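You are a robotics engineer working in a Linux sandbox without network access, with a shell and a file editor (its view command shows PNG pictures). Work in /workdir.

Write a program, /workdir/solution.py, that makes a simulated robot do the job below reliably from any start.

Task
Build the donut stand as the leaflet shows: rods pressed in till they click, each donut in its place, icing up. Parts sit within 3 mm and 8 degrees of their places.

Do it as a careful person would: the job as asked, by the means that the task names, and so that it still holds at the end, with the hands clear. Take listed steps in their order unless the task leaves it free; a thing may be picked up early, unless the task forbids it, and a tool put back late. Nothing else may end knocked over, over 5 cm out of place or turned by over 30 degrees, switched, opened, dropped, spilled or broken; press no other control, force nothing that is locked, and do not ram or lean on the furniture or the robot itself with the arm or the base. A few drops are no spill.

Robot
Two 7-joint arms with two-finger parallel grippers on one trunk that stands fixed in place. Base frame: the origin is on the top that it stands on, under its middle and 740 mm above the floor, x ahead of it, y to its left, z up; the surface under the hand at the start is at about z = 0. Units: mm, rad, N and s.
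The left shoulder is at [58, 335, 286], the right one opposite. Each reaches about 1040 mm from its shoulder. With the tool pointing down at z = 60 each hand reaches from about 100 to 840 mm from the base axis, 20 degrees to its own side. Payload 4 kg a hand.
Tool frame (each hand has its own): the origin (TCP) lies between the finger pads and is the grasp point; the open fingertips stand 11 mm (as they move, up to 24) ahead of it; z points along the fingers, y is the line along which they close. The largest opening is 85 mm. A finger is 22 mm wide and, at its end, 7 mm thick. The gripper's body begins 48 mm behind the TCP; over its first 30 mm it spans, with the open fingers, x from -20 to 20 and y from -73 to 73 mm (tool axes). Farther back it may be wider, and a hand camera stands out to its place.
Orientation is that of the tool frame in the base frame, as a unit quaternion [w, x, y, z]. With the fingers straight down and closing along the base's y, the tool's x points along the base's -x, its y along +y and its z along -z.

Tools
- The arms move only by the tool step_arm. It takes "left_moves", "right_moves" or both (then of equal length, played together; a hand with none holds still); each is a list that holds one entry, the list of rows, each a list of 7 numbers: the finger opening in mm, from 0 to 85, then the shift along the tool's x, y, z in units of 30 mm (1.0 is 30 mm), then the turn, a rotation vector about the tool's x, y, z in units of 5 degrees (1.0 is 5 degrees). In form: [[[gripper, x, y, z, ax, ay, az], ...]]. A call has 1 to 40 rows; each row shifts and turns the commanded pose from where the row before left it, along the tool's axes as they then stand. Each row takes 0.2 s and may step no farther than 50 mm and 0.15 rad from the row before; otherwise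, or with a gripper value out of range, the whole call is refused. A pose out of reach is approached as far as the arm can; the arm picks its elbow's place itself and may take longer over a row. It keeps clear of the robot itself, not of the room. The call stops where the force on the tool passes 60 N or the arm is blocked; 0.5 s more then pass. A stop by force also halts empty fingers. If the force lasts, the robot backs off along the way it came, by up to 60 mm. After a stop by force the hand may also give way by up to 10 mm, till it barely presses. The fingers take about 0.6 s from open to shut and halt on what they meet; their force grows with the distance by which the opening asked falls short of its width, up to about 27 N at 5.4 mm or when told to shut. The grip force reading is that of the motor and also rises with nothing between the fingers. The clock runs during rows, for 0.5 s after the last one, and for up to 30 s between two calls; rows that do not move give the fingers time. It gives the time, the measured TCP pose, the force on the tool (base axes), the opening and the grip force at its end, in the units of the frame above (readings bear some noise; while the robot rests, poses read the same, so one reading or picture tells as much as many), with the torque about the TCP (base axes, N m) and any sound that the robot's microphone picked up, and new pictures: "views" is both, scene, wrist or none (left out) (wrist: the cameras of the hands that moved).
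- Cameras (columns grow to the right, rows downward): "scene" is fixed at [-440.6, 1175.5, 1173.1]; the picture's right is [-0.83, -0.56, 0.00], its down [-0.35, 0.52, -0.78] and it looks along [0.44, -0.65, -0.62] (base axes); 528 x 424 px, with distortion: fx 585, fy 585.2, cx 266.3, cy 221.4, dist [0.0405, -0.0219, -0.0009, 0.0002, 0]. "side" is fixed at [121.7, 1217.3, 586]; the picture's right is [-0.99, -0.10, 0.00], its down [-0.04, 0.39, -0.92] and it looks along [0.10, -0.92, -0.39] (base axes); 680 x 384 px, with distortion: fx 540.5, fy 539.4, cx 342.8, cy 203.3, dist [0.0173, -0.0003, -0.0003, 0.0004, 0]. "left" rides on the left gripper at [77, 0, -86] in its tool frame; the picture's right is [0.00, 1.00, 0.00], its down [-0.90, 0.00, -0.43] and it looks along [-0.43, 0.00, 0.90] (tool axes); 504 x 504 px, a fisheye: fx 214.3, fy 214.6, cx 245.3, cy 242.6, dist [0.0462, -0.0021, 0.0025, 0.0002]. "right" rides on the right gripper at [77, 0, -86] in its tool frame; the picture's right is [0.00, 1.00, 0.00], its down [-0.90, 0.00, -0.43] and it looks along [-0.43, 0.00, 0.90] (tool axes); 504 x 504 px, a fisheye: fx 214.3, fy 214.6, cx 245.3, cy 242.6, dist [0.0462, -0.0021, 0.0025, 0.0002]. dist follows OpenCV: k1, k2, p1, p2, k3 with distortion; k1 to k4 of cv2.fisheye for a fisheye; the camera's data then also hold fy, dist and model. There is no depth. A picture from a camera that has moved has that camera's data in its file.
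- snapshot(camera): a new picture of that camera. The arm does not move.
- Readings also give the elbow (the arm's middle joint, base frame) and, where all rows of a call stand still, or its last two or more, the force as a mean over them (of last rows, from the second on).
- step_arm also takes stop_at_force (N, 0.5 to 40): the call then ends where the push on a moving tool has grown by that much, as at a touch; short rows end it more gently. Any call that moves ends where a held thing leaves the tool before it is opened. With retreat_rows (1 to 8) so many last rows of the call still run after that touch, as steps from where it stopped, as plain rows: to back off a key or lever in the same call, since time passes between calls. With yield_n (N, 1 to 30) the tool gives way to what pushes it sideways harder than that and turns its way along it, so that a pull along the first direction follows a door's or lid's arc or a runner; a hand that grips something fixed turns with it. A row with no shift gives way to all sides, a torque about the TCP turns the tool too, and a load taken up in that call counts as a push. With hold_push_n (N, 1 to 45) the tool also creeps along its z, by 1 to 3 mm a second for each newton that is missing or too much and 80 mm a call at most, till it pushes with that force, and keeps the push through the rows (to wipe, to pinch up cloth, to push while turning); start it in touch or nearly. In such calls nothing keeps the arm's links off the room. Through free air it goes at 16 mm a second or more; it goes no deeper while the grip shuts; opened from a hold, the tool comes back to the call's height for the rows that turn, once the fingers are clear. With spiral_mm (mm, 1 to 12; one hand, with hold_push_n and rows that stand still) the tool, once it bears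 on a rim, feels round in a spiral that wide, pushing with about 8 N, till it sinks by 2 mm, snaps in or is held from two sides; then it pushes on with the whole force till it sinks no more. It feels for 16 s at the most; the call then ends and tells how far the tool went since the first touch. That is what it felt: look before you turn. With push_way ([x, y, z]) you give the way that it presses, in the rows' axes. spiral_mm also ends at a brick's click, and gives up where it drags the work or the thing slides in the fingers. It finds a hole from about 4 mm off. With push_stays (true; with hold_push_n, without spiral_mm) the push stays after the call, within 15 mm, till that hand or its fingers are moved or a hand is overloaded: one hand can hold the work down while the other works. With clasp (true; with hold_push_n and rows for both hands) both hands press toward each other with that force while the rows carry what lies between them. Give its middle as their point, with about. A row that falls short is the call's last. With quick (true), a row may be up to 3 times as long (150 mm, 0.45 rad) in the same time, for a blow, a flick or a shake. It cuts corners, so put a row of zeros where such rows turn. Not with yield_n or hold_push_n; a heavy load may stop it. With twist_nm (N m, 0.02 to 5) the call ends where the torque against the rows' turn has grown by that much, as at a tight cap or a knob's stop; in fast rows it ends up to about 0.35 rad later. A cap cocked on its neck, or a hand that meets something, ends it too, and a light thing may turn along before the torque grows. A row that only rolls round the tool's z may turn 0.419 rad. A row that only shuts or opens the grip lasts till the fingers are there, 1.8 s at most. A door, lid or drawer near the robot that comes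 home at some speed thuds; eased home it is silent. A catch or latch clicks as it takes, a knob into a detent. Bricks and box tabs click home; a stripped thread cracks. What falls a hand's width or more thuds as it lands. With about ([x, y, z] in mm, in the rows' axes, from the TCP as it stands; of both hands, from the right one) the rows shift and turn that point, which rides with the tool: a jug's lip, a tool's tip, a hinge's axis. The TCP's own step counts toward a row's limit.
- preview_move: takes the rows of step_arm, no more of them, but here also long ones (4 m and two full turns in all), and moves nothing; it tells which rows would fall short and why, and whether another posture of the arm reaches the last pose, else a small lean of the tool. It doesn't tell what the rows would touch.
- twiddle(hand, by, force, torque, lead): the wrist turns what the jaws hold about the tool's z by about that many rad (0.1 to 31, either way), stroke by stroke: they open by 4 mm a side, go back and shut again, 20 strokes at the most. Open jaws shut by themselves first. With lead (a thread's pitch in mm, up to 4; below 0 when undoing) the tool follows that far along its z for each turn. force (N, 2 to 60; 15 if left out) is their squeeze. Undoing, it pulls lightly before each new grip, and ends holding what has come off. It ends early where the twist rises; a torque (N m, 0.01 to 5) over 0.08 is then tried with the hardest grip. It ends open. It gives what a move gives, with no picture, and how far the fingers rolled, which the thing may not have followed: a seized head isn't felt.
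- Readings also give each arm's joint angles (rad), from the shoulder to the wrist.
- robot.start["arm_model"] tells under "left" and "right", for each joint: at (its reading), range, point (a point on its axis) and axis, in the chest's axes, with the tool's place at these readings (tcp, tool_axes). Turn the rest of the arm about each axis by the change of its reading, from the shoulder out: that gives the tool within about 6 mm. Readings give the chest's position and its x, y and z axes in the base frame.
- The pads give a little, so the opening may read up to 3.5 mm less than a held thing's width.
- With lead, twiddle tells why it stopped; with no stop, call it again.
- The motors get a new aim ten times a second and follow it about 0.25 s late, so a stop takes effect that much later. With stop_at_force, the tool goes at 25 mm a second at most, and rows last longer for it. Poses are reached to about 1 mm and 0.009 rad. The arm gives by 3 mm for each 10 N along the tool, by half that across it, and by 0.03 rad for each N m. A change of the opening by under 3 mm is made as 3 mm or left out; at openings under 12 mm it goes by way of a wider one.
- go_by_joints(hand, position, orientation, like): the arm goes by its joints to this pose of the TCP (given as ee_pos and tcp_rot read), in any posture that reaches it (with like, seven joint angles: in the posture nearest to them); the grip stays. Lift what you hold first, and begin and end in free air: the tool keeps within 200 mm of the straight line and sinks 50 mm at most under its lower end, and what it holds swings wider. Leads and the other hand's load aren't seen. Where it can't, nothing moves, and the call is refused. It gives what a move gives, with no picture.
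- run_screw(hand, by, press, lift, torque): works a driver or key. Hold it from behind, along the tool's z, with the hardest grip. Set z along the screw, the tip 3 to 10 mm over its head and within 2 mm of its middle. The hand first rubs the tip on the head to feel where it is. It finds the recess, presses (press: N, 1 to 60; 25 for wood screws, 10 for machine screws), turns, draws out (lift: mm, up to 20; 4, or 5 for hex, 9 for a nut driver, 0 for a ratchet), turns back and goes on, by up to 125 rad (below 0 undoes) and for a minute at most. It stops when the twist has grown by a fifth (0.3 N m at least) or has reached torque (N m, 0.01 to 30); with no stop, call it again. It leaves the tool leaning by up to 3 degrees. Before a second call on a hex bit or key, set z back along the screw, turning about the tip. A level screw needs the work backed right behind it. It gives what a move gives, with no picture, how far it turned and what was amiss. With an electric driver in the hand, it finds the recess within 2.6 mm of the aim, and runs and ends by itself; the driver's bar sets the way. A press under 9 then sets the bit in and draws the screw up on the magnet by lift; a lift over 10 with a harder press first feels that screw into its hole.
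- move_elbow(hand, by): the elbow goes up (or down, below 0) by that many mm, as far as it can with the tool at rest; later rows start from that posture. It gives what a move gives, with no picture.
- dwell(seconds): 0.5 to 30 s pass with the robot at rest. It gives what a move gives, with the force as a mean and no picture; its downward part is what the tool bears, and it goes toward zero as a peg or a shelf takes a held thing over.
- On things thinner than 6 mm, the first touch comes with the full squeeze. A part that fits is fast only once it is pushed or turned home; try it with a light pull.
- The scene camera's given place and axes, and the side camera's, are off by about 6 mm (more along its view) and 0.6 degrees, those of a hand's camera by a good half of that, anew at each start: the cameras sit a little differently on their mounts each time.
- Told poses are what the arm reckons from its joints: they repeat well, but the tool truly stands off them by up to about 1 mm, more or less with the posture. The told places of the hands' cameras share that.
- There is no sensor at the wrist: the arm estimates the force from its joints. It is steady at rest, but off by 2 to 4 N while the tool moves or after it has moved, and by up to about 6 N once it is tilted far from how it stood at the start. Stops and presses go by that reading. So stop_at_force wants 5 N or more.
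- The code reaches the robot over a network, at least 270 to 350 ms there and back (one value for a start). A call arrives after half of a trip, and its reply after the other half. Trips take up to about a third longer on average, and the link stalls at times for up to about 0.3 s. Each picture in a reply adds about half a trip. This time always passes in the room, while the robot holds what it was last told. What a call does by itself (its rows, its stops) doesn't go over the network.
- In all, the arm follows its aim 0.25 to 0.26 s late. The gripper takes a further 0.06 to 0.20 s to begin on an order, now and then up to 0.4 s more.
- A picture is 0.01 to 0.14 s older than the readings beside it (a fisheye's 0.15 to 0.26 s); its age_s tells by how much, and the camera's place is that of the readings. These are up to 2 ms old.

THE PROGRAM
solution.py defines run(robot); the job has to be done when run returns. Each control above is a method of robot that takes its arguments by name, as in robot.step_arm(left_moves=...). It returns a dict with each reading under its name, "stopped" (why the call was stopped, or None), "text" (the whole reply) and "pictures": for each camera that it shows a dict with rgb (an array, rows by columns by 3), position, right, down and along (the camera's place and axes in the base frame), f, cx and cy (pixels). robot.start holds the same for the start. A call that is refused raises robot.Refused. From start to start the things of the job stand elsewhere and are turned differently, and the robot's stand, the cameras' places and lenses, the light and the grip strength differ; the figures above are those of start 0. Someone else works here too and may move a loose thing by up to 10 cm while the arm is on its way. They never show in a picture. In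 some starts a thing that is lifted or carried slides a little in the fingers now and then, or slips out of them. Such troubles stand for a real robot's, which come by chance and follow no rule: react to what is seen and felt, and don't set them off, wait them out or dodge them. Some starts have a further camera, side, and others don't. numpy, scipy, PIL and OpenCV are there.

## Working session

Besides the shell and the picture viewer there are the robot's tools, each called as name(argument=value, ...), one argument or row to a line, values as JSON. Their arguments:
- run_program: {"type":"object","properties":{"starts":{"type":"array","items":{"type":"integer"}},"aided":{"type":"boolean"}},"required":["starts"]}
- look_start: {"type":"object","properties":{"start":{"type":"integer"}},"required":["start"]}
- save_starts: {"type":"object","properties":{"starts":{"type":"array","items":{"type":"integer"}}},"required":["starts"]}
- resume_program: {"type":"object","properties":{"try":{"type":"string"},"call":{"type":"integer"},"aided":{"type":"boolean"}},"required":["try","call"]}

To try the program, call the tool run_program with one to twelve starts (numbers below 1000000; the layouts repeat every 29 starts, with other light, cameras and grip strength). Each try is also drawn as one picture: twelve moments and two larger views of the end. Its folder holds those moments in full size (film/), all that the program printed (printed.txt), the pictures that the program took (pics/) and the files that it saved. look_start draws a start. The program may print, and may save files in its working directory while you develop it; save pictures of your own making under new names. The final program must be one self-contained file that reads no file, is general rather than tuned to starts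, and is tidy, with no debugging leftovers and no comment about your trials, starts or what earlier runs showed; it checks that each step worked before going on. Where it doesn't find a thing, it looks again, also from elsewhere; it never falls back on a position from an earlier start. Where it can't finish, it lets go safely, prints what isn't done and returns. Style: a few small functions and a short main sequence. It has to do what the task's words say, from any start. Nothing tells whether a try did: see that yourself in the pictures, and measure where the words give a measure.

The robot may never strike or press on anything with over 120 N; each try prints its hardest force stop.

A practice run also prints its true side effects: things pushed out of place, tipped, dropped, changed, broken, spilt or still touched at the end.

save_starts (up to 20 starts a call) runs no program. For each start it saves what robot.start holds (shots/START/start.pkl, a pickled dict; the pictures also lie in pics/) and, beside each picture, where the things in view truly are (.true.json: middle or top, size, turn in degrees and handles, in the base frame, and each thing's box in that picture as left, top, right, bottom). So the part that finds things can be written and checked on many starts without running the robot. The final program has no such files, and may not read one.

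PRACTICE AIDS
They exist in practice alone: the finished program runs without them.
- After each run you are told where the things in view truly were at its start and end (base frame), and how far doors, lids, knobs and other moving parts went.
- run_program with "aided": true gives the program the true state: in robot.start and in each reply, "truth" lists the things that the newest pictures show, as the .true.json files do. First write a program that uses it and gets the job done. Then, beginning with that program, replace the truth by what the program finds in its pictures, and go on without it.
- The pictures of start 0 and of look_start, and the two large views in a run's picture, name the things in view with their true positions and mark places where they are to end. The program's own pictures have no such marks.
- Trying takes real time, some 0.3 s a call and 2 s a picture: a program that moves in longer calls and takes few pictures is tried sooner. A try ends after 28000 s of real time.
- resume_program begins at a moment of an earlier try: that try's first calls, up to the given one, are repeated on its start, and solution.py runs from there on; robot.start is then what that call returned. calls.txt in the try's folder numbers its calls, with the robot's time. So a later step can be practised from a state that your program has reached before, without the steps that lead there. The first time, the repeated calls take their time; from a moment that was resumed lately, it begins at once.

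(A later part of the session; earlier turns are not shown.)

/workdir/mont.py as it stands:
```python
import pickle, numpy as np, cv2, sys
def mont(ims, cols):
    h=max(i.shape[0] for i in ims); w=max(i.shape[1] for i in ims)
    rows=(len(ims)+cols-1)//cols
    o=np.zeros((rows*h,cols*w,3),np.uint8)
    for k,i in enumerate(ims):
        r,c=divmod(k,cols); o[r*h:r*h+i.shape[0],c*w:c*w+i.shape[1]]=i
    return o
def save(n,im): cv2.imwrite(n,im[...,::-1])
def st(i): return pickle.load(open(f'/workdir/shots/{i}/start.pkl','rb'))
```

View /workdir/v/w0.png

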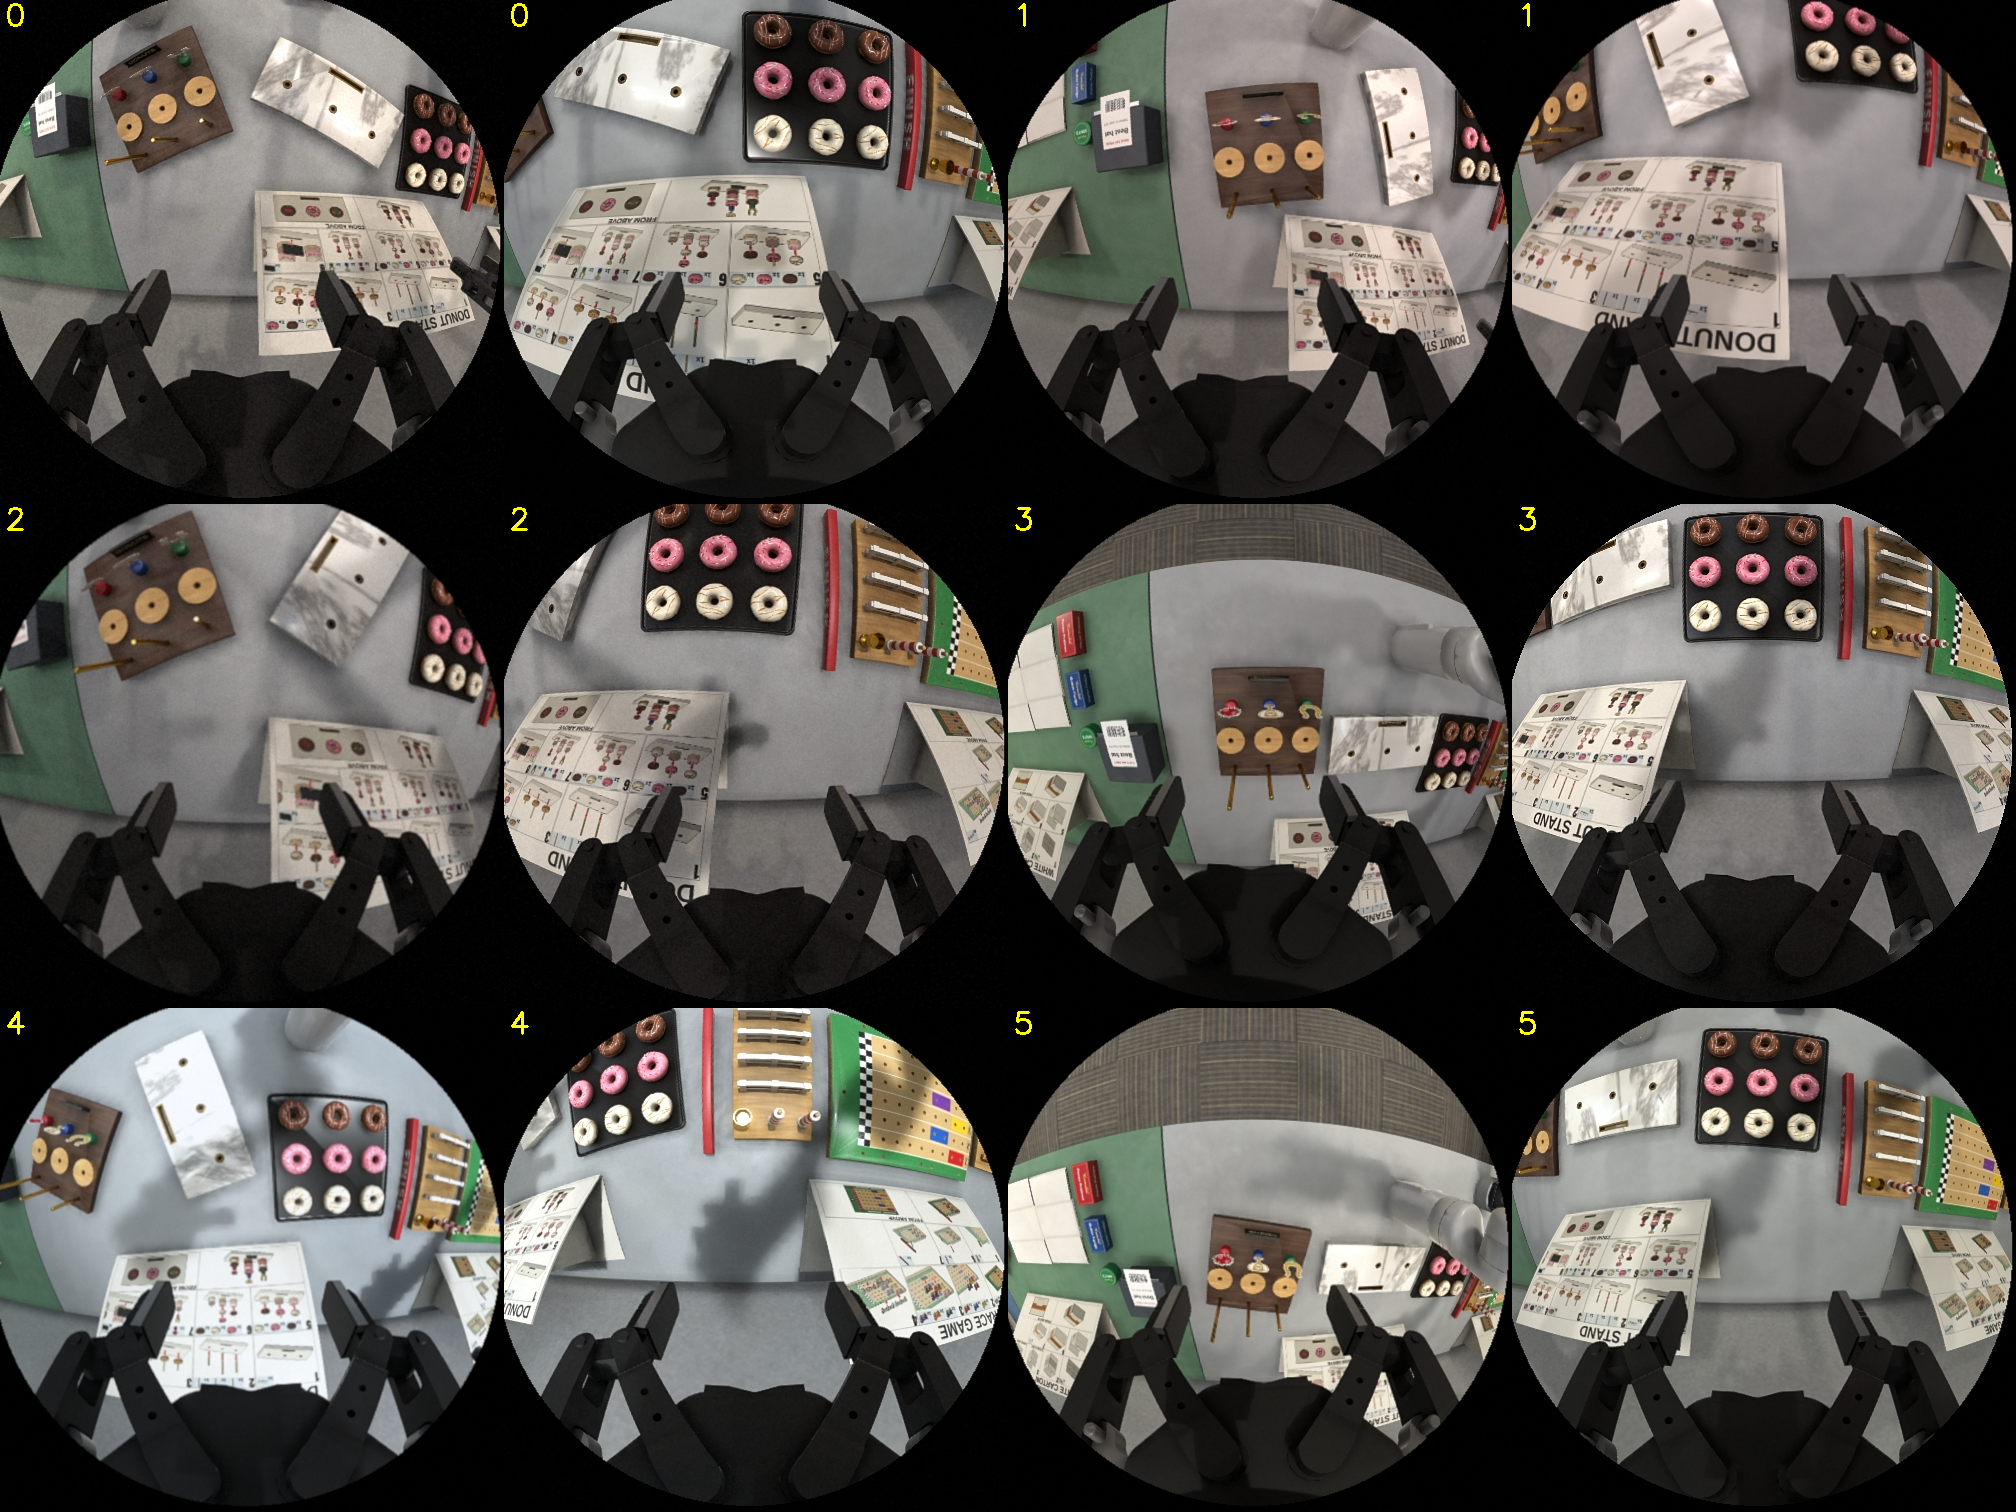

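```bash
cd /workdir; python3 -c "
from mont import *
ims=[]
for i in range(0,12):
    s=st(i)
    im=s['pictures']['side']['rgb'].copy(); cv2.putText(im,str(i),(5,25),0,1,(255,255,0),2); ims.append(im)
save(f'v/s0.png',mont(ims,3))
"
```

```text
(no output)
```

View /workdir/v/s0.png

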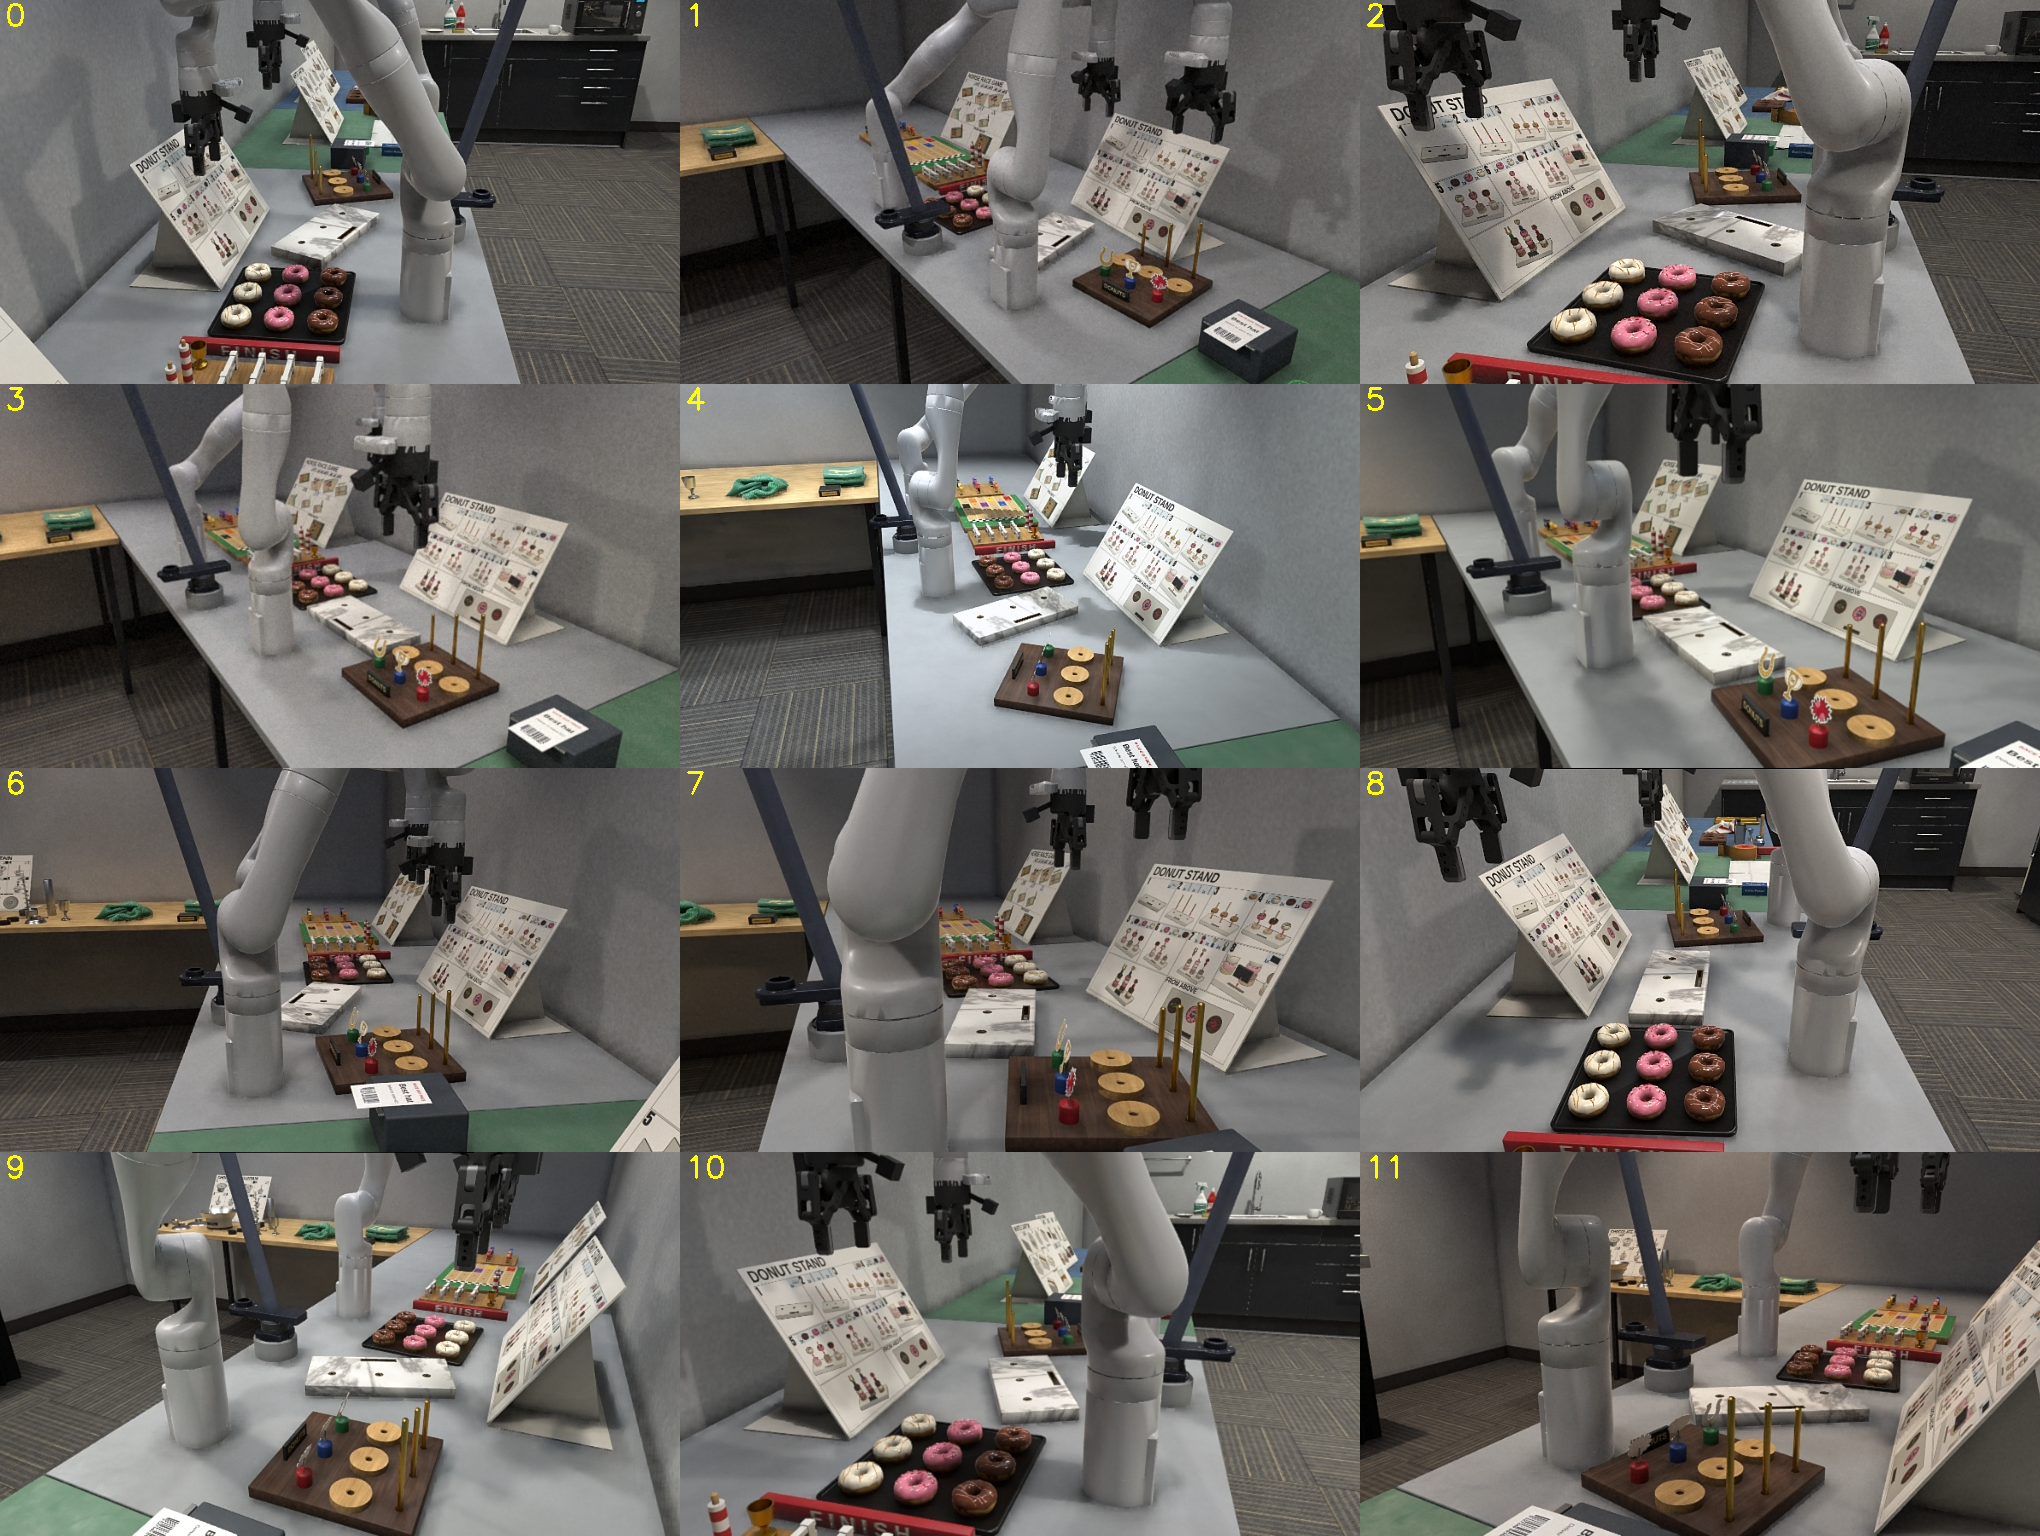

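```bash
cd /workdir; cat > geo.py <<'E'
import numpy as np, cv2, json
from scipy.spatial.transform import Rotation as Rot
def axes(p): return np.array([p['right'],p['down'],p['along']],float)
def project(p, P):
    P=np.asarray(P,float); c=(P-np.asarray(p['position']))@axes(p).T
    d=np.asarray(p['dist'])
    if p['model']=='fisheye':
        r=np.hypot(c[...,0],c[...,1])+1e-9; t=np.arctan2(r,c[...,2]); t2=t*t
        s=t*(1+t2*(d[0]+t2*(d[1]+t2*(d[2]+t2*d[3]))))/r
        x,y=c[...,0]*s,c[...,1]*s
    else:
        x,y=c[...,0]/c[...,2],c[...,1]/c[...,2]; r2=x*x+y*y; k=1+r2*(d[0]+r2*(d[1]+r2*d[4]))
        x,y=x*k+2*d[2]*x*y+d[3]*(r2+2*x*x), y*k+d[2]*(r2+2*y*y)+2*d[3]*x*y
    return np.stack([p['f']*x+p['cx'],p['fy']*y+p['cy']],-1)
def ray(p, uv):
    uv=np.asarray(uv,float); x=(uv[...,0]-p['cx'])/p['f']; y=(uv[...,1]-p['cy'])/p['fy']; d=np.asarray(p['dist'])
    if p['model']=='fisheye':
        r=np.hypot(x,y)+1e-12; t=r.copy()
        for _ in range(12):
            t2=t*t; t=r/(1+t2*(d[0]+t2*(d[1]+t2*(d[2]+t2*d[3]))))
        c=np.stack([x/r*np.sin(t),y/r*np.sin(t),np.cos(t)],-1)
    else:
        a,b=x,y
        for _ in range(8):
            r2=a*a+b*b; k=1+r2*(d[0]+r2*d[1]); a,b=x/k,y/k
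        c=np.stack([a,b,np.ones_like(a)],-1); c=c/np.linalg.norm(c,axis=-1,keepdims=True)
    return c@axes(p)
def onz(p,uv,z):
    r=ray(p,uv); o=np.asarray(p['position']); return o+r*((z-o[2])/r[...,2])[...,None]
def tri(obs):
    A=np.zeros((3,3)); b=np.zeros(3)
    for p,uv in obs:
        r=ray(p,uv); M=np.eye(3)-np.outer(r,r); A+=M; b+=M@np.asarray(p['position'])
    return np.linalg.solve(A,b)
def patch(p,o,u,v,w,h,s,interp=cv2.INTER_CUBIC):
    a,b=np.meshgrid(np.arange(int(w*s))/s-w/2,np.arange(int(h*s))/s-h/2)
    uv=project(p,np.asarray(o,float)+a[...,None]*np.asarray(u,float)+b[...,None]*np.asarray(v,float)).astype(np.float32)
    return cv2.remap(p['rgb'],uv[...,0],uv[...,1],interp)
def load(f):
    p=json.load(open(f[:-4]+'.json')); p['rgb']=cv2.imread(f)[...,::-1].copy(); return p
E
python3 -c "
from geo import *; from mont import *
s=st(0); P=s['pictures']
print(onz(P['right'],(255,191),0), onz(P['left'],(302,176),0), onz(P['side'],(224,290),0))
print(tri([(P['right'],(259,354)),(P['side'],(204,118))]))
print(tri([(P['right'],(474,319)),(P['side'],(128,161))]))
"
```

```text
[ 453.41087609 -110.11172134    0.        ] [461.86452278 313.5728396    0.        ] [457.03431906 309.46224512   0.        ]
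[ 621.14632995 -110.82140145  247.72824697]
[610.47236205 314.01483637 266.23503154]
```

```bash
cd /workdir; cat > mv.py <<'E'
import numpy as np, cv2
from scipy.spatial.transform import Rotation as Rot
DOWN=Rot.from_quat([0,1,0,0])
def rot(q): return Rot.from_quat([q[1],q[2],q[3],q[0]])
def ori(yaw=0,pitch=0): return Rot.from_euler('z',yaw,degrees=True)*Rot.from_euler('y',-pitch,degrees=True)*DOWN
class Arm:
    def __init__(s,robot,side):
        s.robot=robot; s.side=side; s.take(robot.start); s.grip=min(85,s.width)
    def take(s,r):
        s.r=r; s.p=np.array(r[s.side+'_ee_pos'],float); s.R=rot(r[s.side+'_tcp_rot']); s.width=r[s.side+'_gripper_width']; s.F=np.array(r[s.side+'_wrist_force'])
    def rows(s,way,step=40,turn=0.14):
        p,R=s.p,s.R; out=[]
        for q,S in way:
            S=R if S is None else S
            q=np.asarray(q,float); w=(R.inv()*S).as_rotvec()
            n=max(1,int(np.ceil(max(np.linalg.norm(q-p)/step,np.linalg.norm(w)/turn))))
            for k in range(n):
                Rk=R*Rot.from_rotvec(w*k/n)
                out.append([s.grip,*(Rk.inv().apply((q-p)/n)/30),*(np.degrees(w/n)/5)])
            p,R=q,S
        return [[float(x) for x in r] for r in out]
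    def go(s,*way,step=40,grip=None,**kw):
        if grip is not None: s.grip=grip
        rows=s.rows(way,step)
        while rows:
            k=dict(kw)
            if len(rows)>40: k.pop('views',None)
            r=s.robot.step_arm(**{s.side+'_moves':[rows[:40]]},**k); rows=rows[40:]; s.take(r)
            if r['stopped']: print('STOP',r['stopped']); break
        print(s.side,'t',r['time_s'],'p',s.p,'err',np.round(s.p-way[-1][0],1),'ang',None if way[-1][1] is None else np.round(np.degrees((s.R*way[-1][1].inv()).as_rotvec()),2),'F',s.F,'w',s.width,r[s.side+'_finger_force'])
        return r
    def still(s,n=3,grip=None,**kw):
        if grip is not None: s.grip=grip
        r=s.robot.step_arm(**{s.side+'_moves':[[[s.grip,0,0,0,0,0,0]]*n]},**kw); s.take(r)
        print(s.side,'still t',r['time_s'],'p',s.p,'F',s.F,'w',s.width,r[s.side+'_finger_force'])
        return r
    def look(s): return s.robot.snapshot(camera=s.side)['pictures'][s.side]
E
cat mv.py > solution.py; cat >> solution.py <<'E'
def run(robot):
    L=Arm(robot,'left'); R=Arm(robot,'right')
    r=R.go(((350,-400,350),DOWN)); print(r['text'])
    O=ori(0,32.5); n=np.array([-.85,0,.53]); up=np.array([.53,0,.85])
    L.go(((400,224,330),O))
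    for h,ys in ((215,(260,155,50,-55)),(130,(-55,50,155,260)),(45,(210,0))):
        for y in ys:
            cam=np.array([457,y,0])+up*h+n*150
            L.go((cam-O.apply([77,0,-86]),O)); L.still(2); L.look()
    L.go(((350,100,250),DOWN))
E
```

```text
(no output)
```

run_program(
  starts=[0],
)

```text
start 0: the program ran to its end; ended at 45 s after 33 calls; force stops 0; side effects: none; picture: runs/003_start0/film.png
truly, at the start (base frame, mm): marble base middle [279.0, 38.0, 12.0], turned -113.0 degrees; oak disc middle [269.0, -210.0, 26.0], turned -70.0 degrees; strawberry ring donut middle [320.0, 414.0, 18.0], turned -129.0 degrees; vanilla ring donut middle [399.0, 414.0, 18.0], turned -82.0 degrees; chocolate ring donut middle [241.0, 414.0, 18.0], turned -35.0 degrees; horseshoe finial middle [205.0, -238.0, 52.0], turned -70.0 degrees; oak disc middle [294.0, -281.0, 26.0], turned -70.0 degrees; chocolate ring donut middle [241.0, 335.0, 18.0], turned 153.0 degrees; strawberry ring donut middle [320.0, 335.0, 18.0], turned -160.0 degrees; vanilla ring donut middle [399.0, 335.0, 18.0], turned -113.0 degrees; strawberry ring donut middle [320.0, 256.0, 18.0], turned -66.0 degrees; trophy finial middle [228.0, -304.0, 51.0], turned -70.0 degrees; oak disc middle [319.0, -351.0, 26.0], turned -70.0 degrees; vanilla ring donut middle [399.0, 256.0, 18.0], turned 122.0 degrees; chocolate ring donut middle [241.0, 256.0, 18.0], turned 169.0 degrees; rose finial middle [252.0, -370.0, 51.0], turned -70.0 degrees
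truly, at the end (base frame, mm): marble base middle [279.0, 38.0, 12.0], turned -113.0 degrees; oak disc middle [269.0, -210.0, 26.0], turned -70.0 degrees; strawberry ring donut middle [320.0, 414.0, 18.0], turned -129.0 degrees; vanilla ring donut middle [399.0, 414.0, 18.0], turned -82.0 degrees; chocolate ring donut middle [241.0, 414.0, 18.0], turned -35.0 degrees; horseshoe finial middle [205.0, -238.0, 52.0], turned -70.0 degrees; oak disc middle [294.0, -281.0, 26.0], turned -70.0 degrees; chocolate ring donut middle [241.0, 335.0, 18.0], turned 153.0 degrees; strawberry ring donut middle [320.0, 335.0, 18.0], turned -160.0 degrees; vanilla ring donut middle [399.0, 335.0, 18.0], turned -113.0 degrees; strawberry ring donut middle [320.0, 256.0, 18.0], turned -66.0 degrees; trophy finial middle [228.0, -304.0, 51.0], turned -70.0 degrees; oak disc middle [319.0, -351.0, 26.0], turned -70.0 degrees; vanilla ring donut middle [399.0, 256.0, 18.0], turned 122.0 degrees; chocolate ring donut middle [241.0, 256.0, 18.0], turned 169.0 degrees; rose finial middle [252.0, -370.0, 51.0], turned -70.0 degrees
252.1, 397.0, 655.0]
right_ee_pos: [349.9, -400.3, 350.1]
right_tcp_rot: [0.002, -0.001, 1.0, 0.001]
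right_wrist_force: [-0.1, -0.5, 1.0]
right_ft_torque: [0.12, 0.08, 0.2]
right_gripper_width: 85.2
right_finger_force: 0.0
right_joint angles: [-1.642, 0.295, -1.726, 1.724, 0.291, 1.464, 3.023]
right_elbow: [39.0, -445.2, 690.0]
right joints allow a turn about the tool's z of: [6.283, -0.873]
chest position: [-0.1, -0.1, 285.8]
chest axes: [[1.0, 0.0, 0.0], [0.0, 1.0, 0.0], [0.0, 0.0, 1.0]]
left t 5.7 p [399.7 224.2 330. ] err [-0.3  0.2  0. ] ang [-0.17 -0.38  0.19] F [ 1.2 -0.8  1.2] w 85.2 0.0
left t 7.6 p [554.3 258.9 229.9] err [-0.3 -1.1 -1.2] ang [0.3  0.45 0.21] F [-2.3 -0.3  2.3] w 85.2 0.0
left still t 8.8 p [554.  259.8 229.9] F [-0.8 -1.7  1.2] w 85.2 0.0
left t 10.8 p [555.3 154.8 231.8] err [ 0.7 -0.2  0.7] ang [ 0.08 -0.13  0.14] F [-0.5 -0.1  2.8] w 85.2 0.1
left still t 12.1 p [555.3 154.9 231.8] F [-0.2 -0.3  2.9] w 85.2 0.0
left t 14.0 p [555.6  49.  230.9] err [ 1.  -1.  -0.2] ang [ 0.05 -0.13  0.25] F [1.1 0.1 2.4] w 85.2 0.0
left still t 15.2 p [555.4  49.6 230.9] F [ 0.3 -0.1  2. ] w 85.2 0.3
left t 17.2 p [554.3 -55.1 230.4] err [-0.3 -0.1 -0.7] ang [0.27 0.23 0.32] F [-0.9  0.4  0.8] w 85.2 0.0
left still t 18.5 p [554.4 -54.9 230.9] F [ 0.1 -0.2  1.3] w 85.2 0.1
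left t 20.4 p [510.3 -54.2 157.8] err [ 0.8  0.8 -1. ] ang [-0.27 -0.13 -0.32] F [-0.3 -0.9  3.5] w 85.2 0.2
left still t 21.7 p [510.3 -54.5 158.3] F [ 0.  -1.   3.3] w 85.2 0.0
left t 23.7 p [508.2  50.6 159.1] err [-1.3  0.6  0.3] ang [ 0.14  0.09 -0.08] F [ 0.  -2.1  1.2] w 85.2 0.0
left still t 24.9 p [509.   49.8 159.2] F [ 0.6 -2.4  2.4] w 85.2 0.1
left t 26.9 p [508.5 155.1 159.1] err [-1.   0.1  0.3] ang [ 0.14  0.09 -0.08] F [ 1.3 -1.8 -0.1] w 85.2 0.1
left still t 28.1 p [508.8 154.7 159. ] F [ 0.8 -2.4  0.6] w 85.2 0.1
left t 30.2 p [509.8 260.1 158.8] err [ 0.3  0.1 -0. ] ang [-0.22 -0.13 -0.06] F [ 0.1 -2.5  2.3] w 85.2 0.1
left still t 31.5 p [509.8 260.1 158.7] F [ 0.1 -2.4  2.2] w 85.2 0.0
left t 34.6 p [465.9 210.5  86.9] err [1.4 0.5 0.3] ang [-0.11 -0.13 -0.03] F [-0.5 -0.9  2.6] w 85.2 0.1
left still t 36.6 p [464.7 209.8  86.6] F [ 0.2 -0.4  2.7] w 85.2 0.0
left t 39.9 p [465.7   1.3  86.9] err [1.2 1.3 0.3] ang [ 0.   -0.02  0.  ] F [-0.4  0.1  1.8] w 85.2 0.1
left still t 41.9 p [ 4.655e+02 -3.000e-01  8.680e+01] F [-0.2  0.4  2.1] w 85.2 0.0
left t 44.5 p [349.5  99.6 250.3] err [-0.5 -0.4  0.3] ang [-0.23 -0.34  0.  ] F [ 1.5 -1.  -0.7] w 85.2 0.2
```

```bash
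cd /workdir; ls runs/003_start0 runs/003_start0/*/; head -20 runs/003_start0/calls.txt; python3 -c "
from geo import *; from mont import *
import glob
fs=sorted(glob.glob('runs/003_start0/pics/*left.png'))
print(fs)
ims=[]
n=np.array([-.85,0,.53]); up=np.array([.53,0,.85])
for f in fs[-10:]:
    p=load(f); c=np.array(p['position'])+150*np.array(p['along'])
    ims.append(patch(p,c+up*10,[0,-1,0],-up,140,130,5))
save('v/l1.png',mont(ims[:4],2)); save('v/l2.png',mont(ims[4:8][::-1],2)); save('v/l3.png',mont(ims[8:],2))
"
```

```text
runs/003_start0:
calls.txt
film
film.png
pics
printed.txt
solution.py

runs/003_start0/film/:
00_0s.png
01_6s.png
02_6s.png
03_11s.png
04_17s.png
05_24s.png
06_24s.png
07_30s.png
08_37s.png
09_42s.png
10_42s.png
11_45s.png

runs/003_start0/pics/:
000_left.json
000_left.png
000_right.json
000_right.png
000_scene.json
000_scene.png
000_side.json
000_side.png
006_left.json
006_left.png
010_left.json
010_left.png
013_left.json
013_left.png
017_left.json
017_left.png
020_left.json
020_left.png
024_left.json
024_left.png
027_left.json
027_left.png
031_left.json
031_left.png
035_left.json
035_left.png
039_left.json
039_left.png
1 3.8 s step_arm
2 5.7 s step_arm
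3 7.6 s step_arm
4 8.8 s step_arm
5 9.2 s snapshot
6 10.8 s step_arm
7 12.1 s step_arm
8 12.4 s snapshot
9 14.0 s step_arm
10 15.2 s step_arm
11 15.6 s snapshot
12 17.2 s step_arm
13 18.5 s step_arm
14 18.8 s snapshot
15 20.4 s step_arm
16 21.7 s step_arm
17 22.0 s snapshot
18 23.7 s step_arm
19 24.9 s step_arm
20 25.2 s snapshot
['runs/003_start0/pics/000_left.png', 'runs/003_start0/pics/006_left.png', 'runs/003_start0/pics/010_left.png', 'runs/003_start0/pics/013_left.png', 'runs/003_start0/pics/017_left.png', 'runs/003_start0/pics/020_left.png', 'runs/003_start0/pics/024_left.png', 'runs/003_start0/pics/027_left.png', 'runs/003_start0/pics/031_left.png', 'runs/003_start0/pics/035_left.png', 'runs/003_start0/pics/039_left.png']
```

View /workdir/v/l1.png

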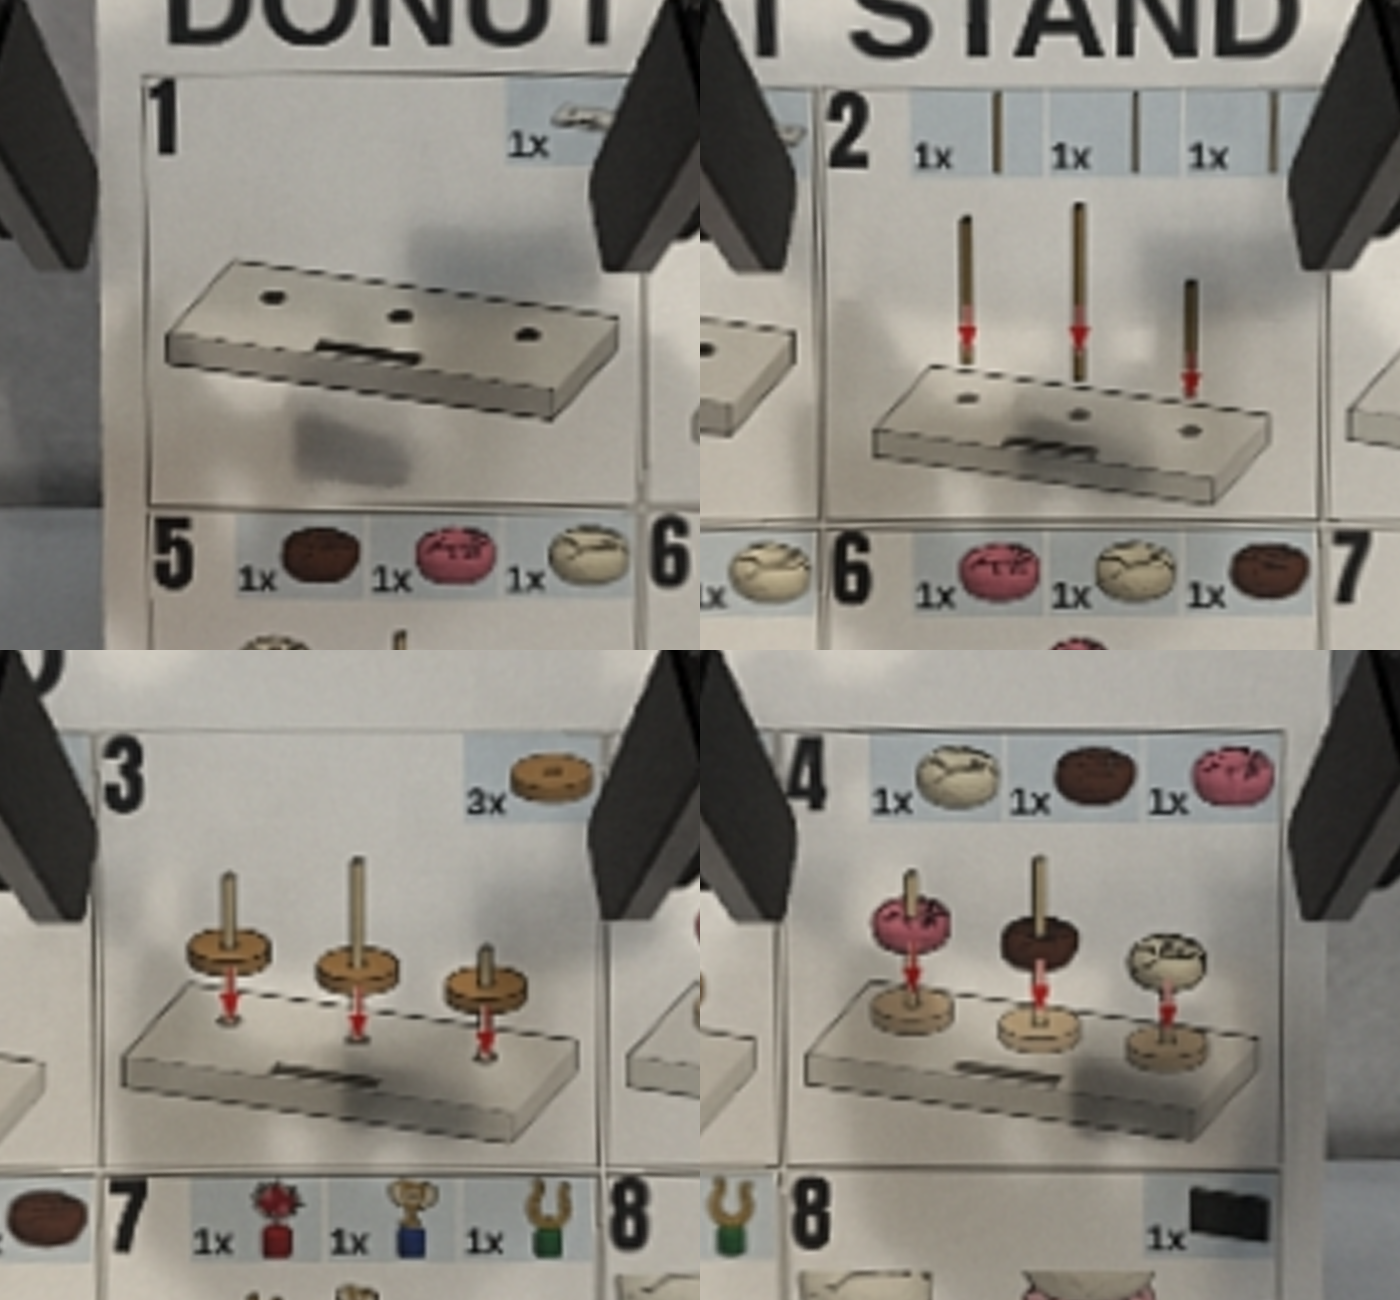

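View /workdir/v/l2.png

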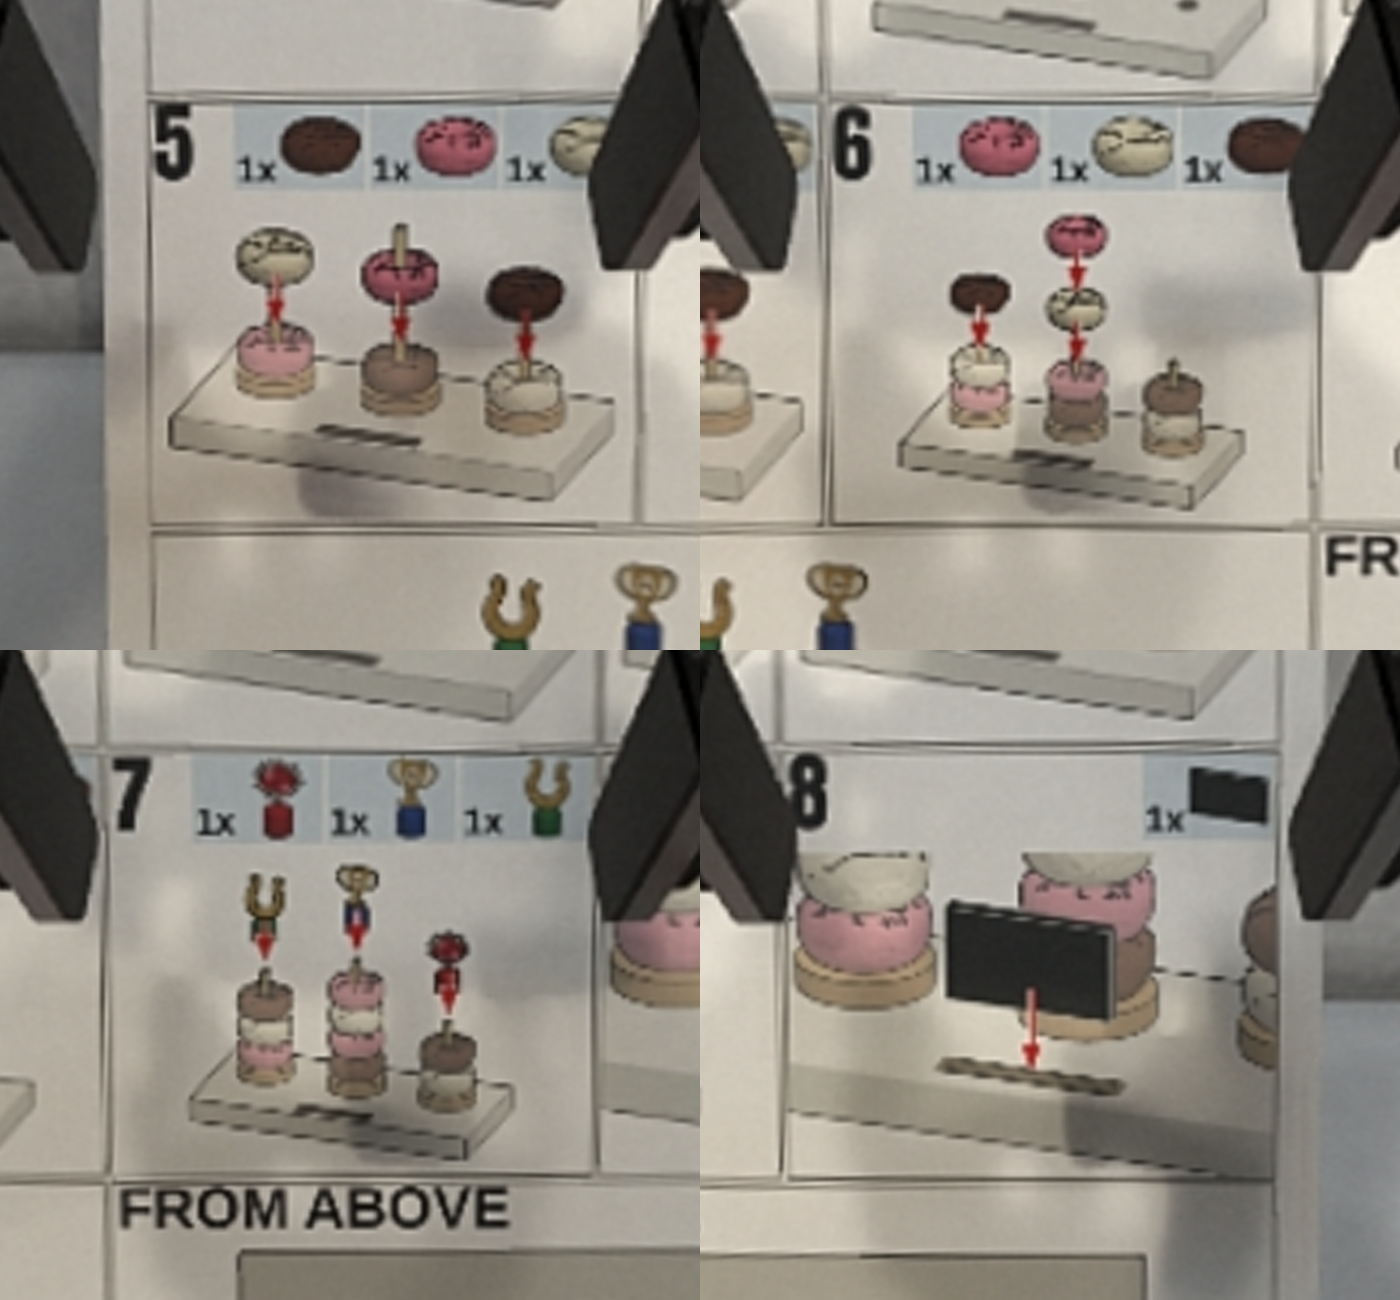

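View /workdir/v/l3.png

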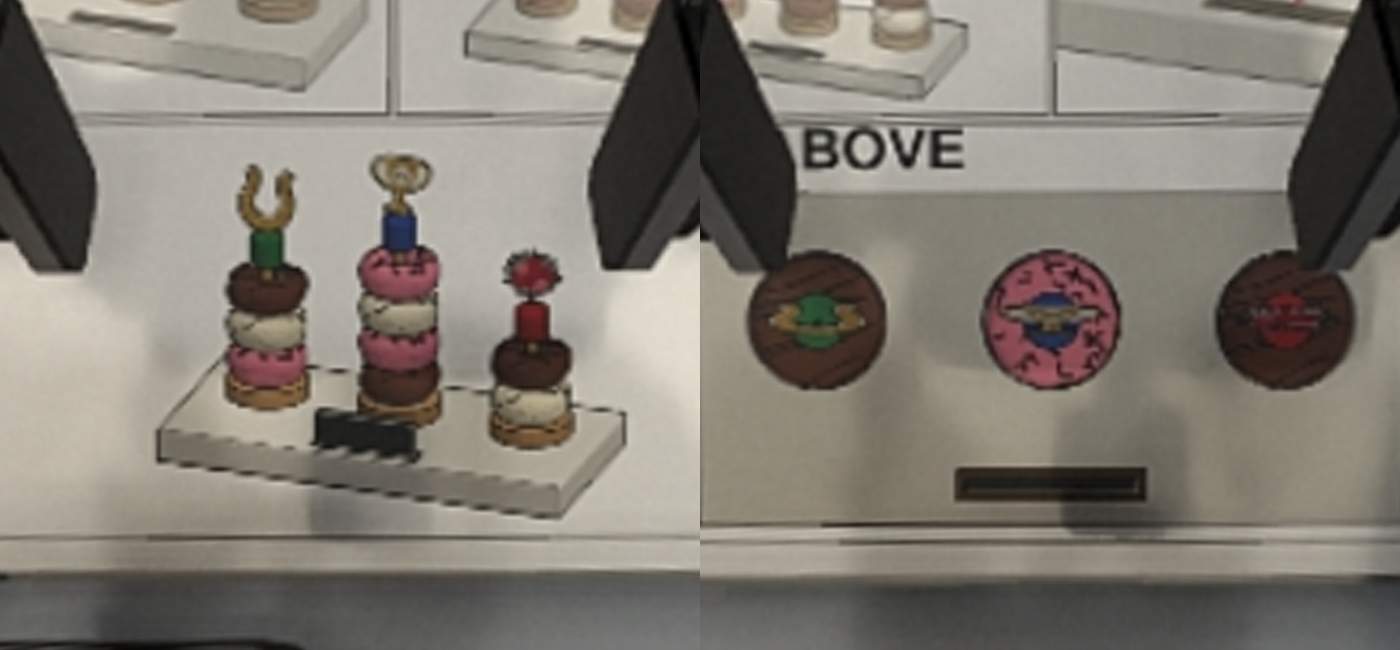

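```bash
cd /workdir; python3 -c "
from geo import *; from mont import *
import json,glob
# top-down mosaics of the start pictures
def top(p,z=15):
    c=np.array([330,-150,z]); return patch(p,c,[0,-1,0],[-1,0,0],1700,700,0.6,cv2.INTER_LINEAR)
for a in (0,10,20):
    ims=[]
    for i in range(a,min(a+10,29)):
        s=st(i); L=top(s['pictures']['left']); R=top(s['pictures']['right'])
        m=(s['left_ee_pos'][1]+s['right_ee_pos'][1])/2; col=int((-150+850-m)*.6)
        im=np.concatenate([L[:,:col],R[:,col:]],1); cv2.putText(im,str(i),(5,25),0,1,(255,255,0),2)
        for y in (335,-335): cv2.circle(im,(int((700-y)*.6),int((680-60)*.6)),28,(0,255,255),2)
        ims.append(im)
    save(f'v/t{a}.png',mont(ims,2))
"
```

```text
(no output)
```

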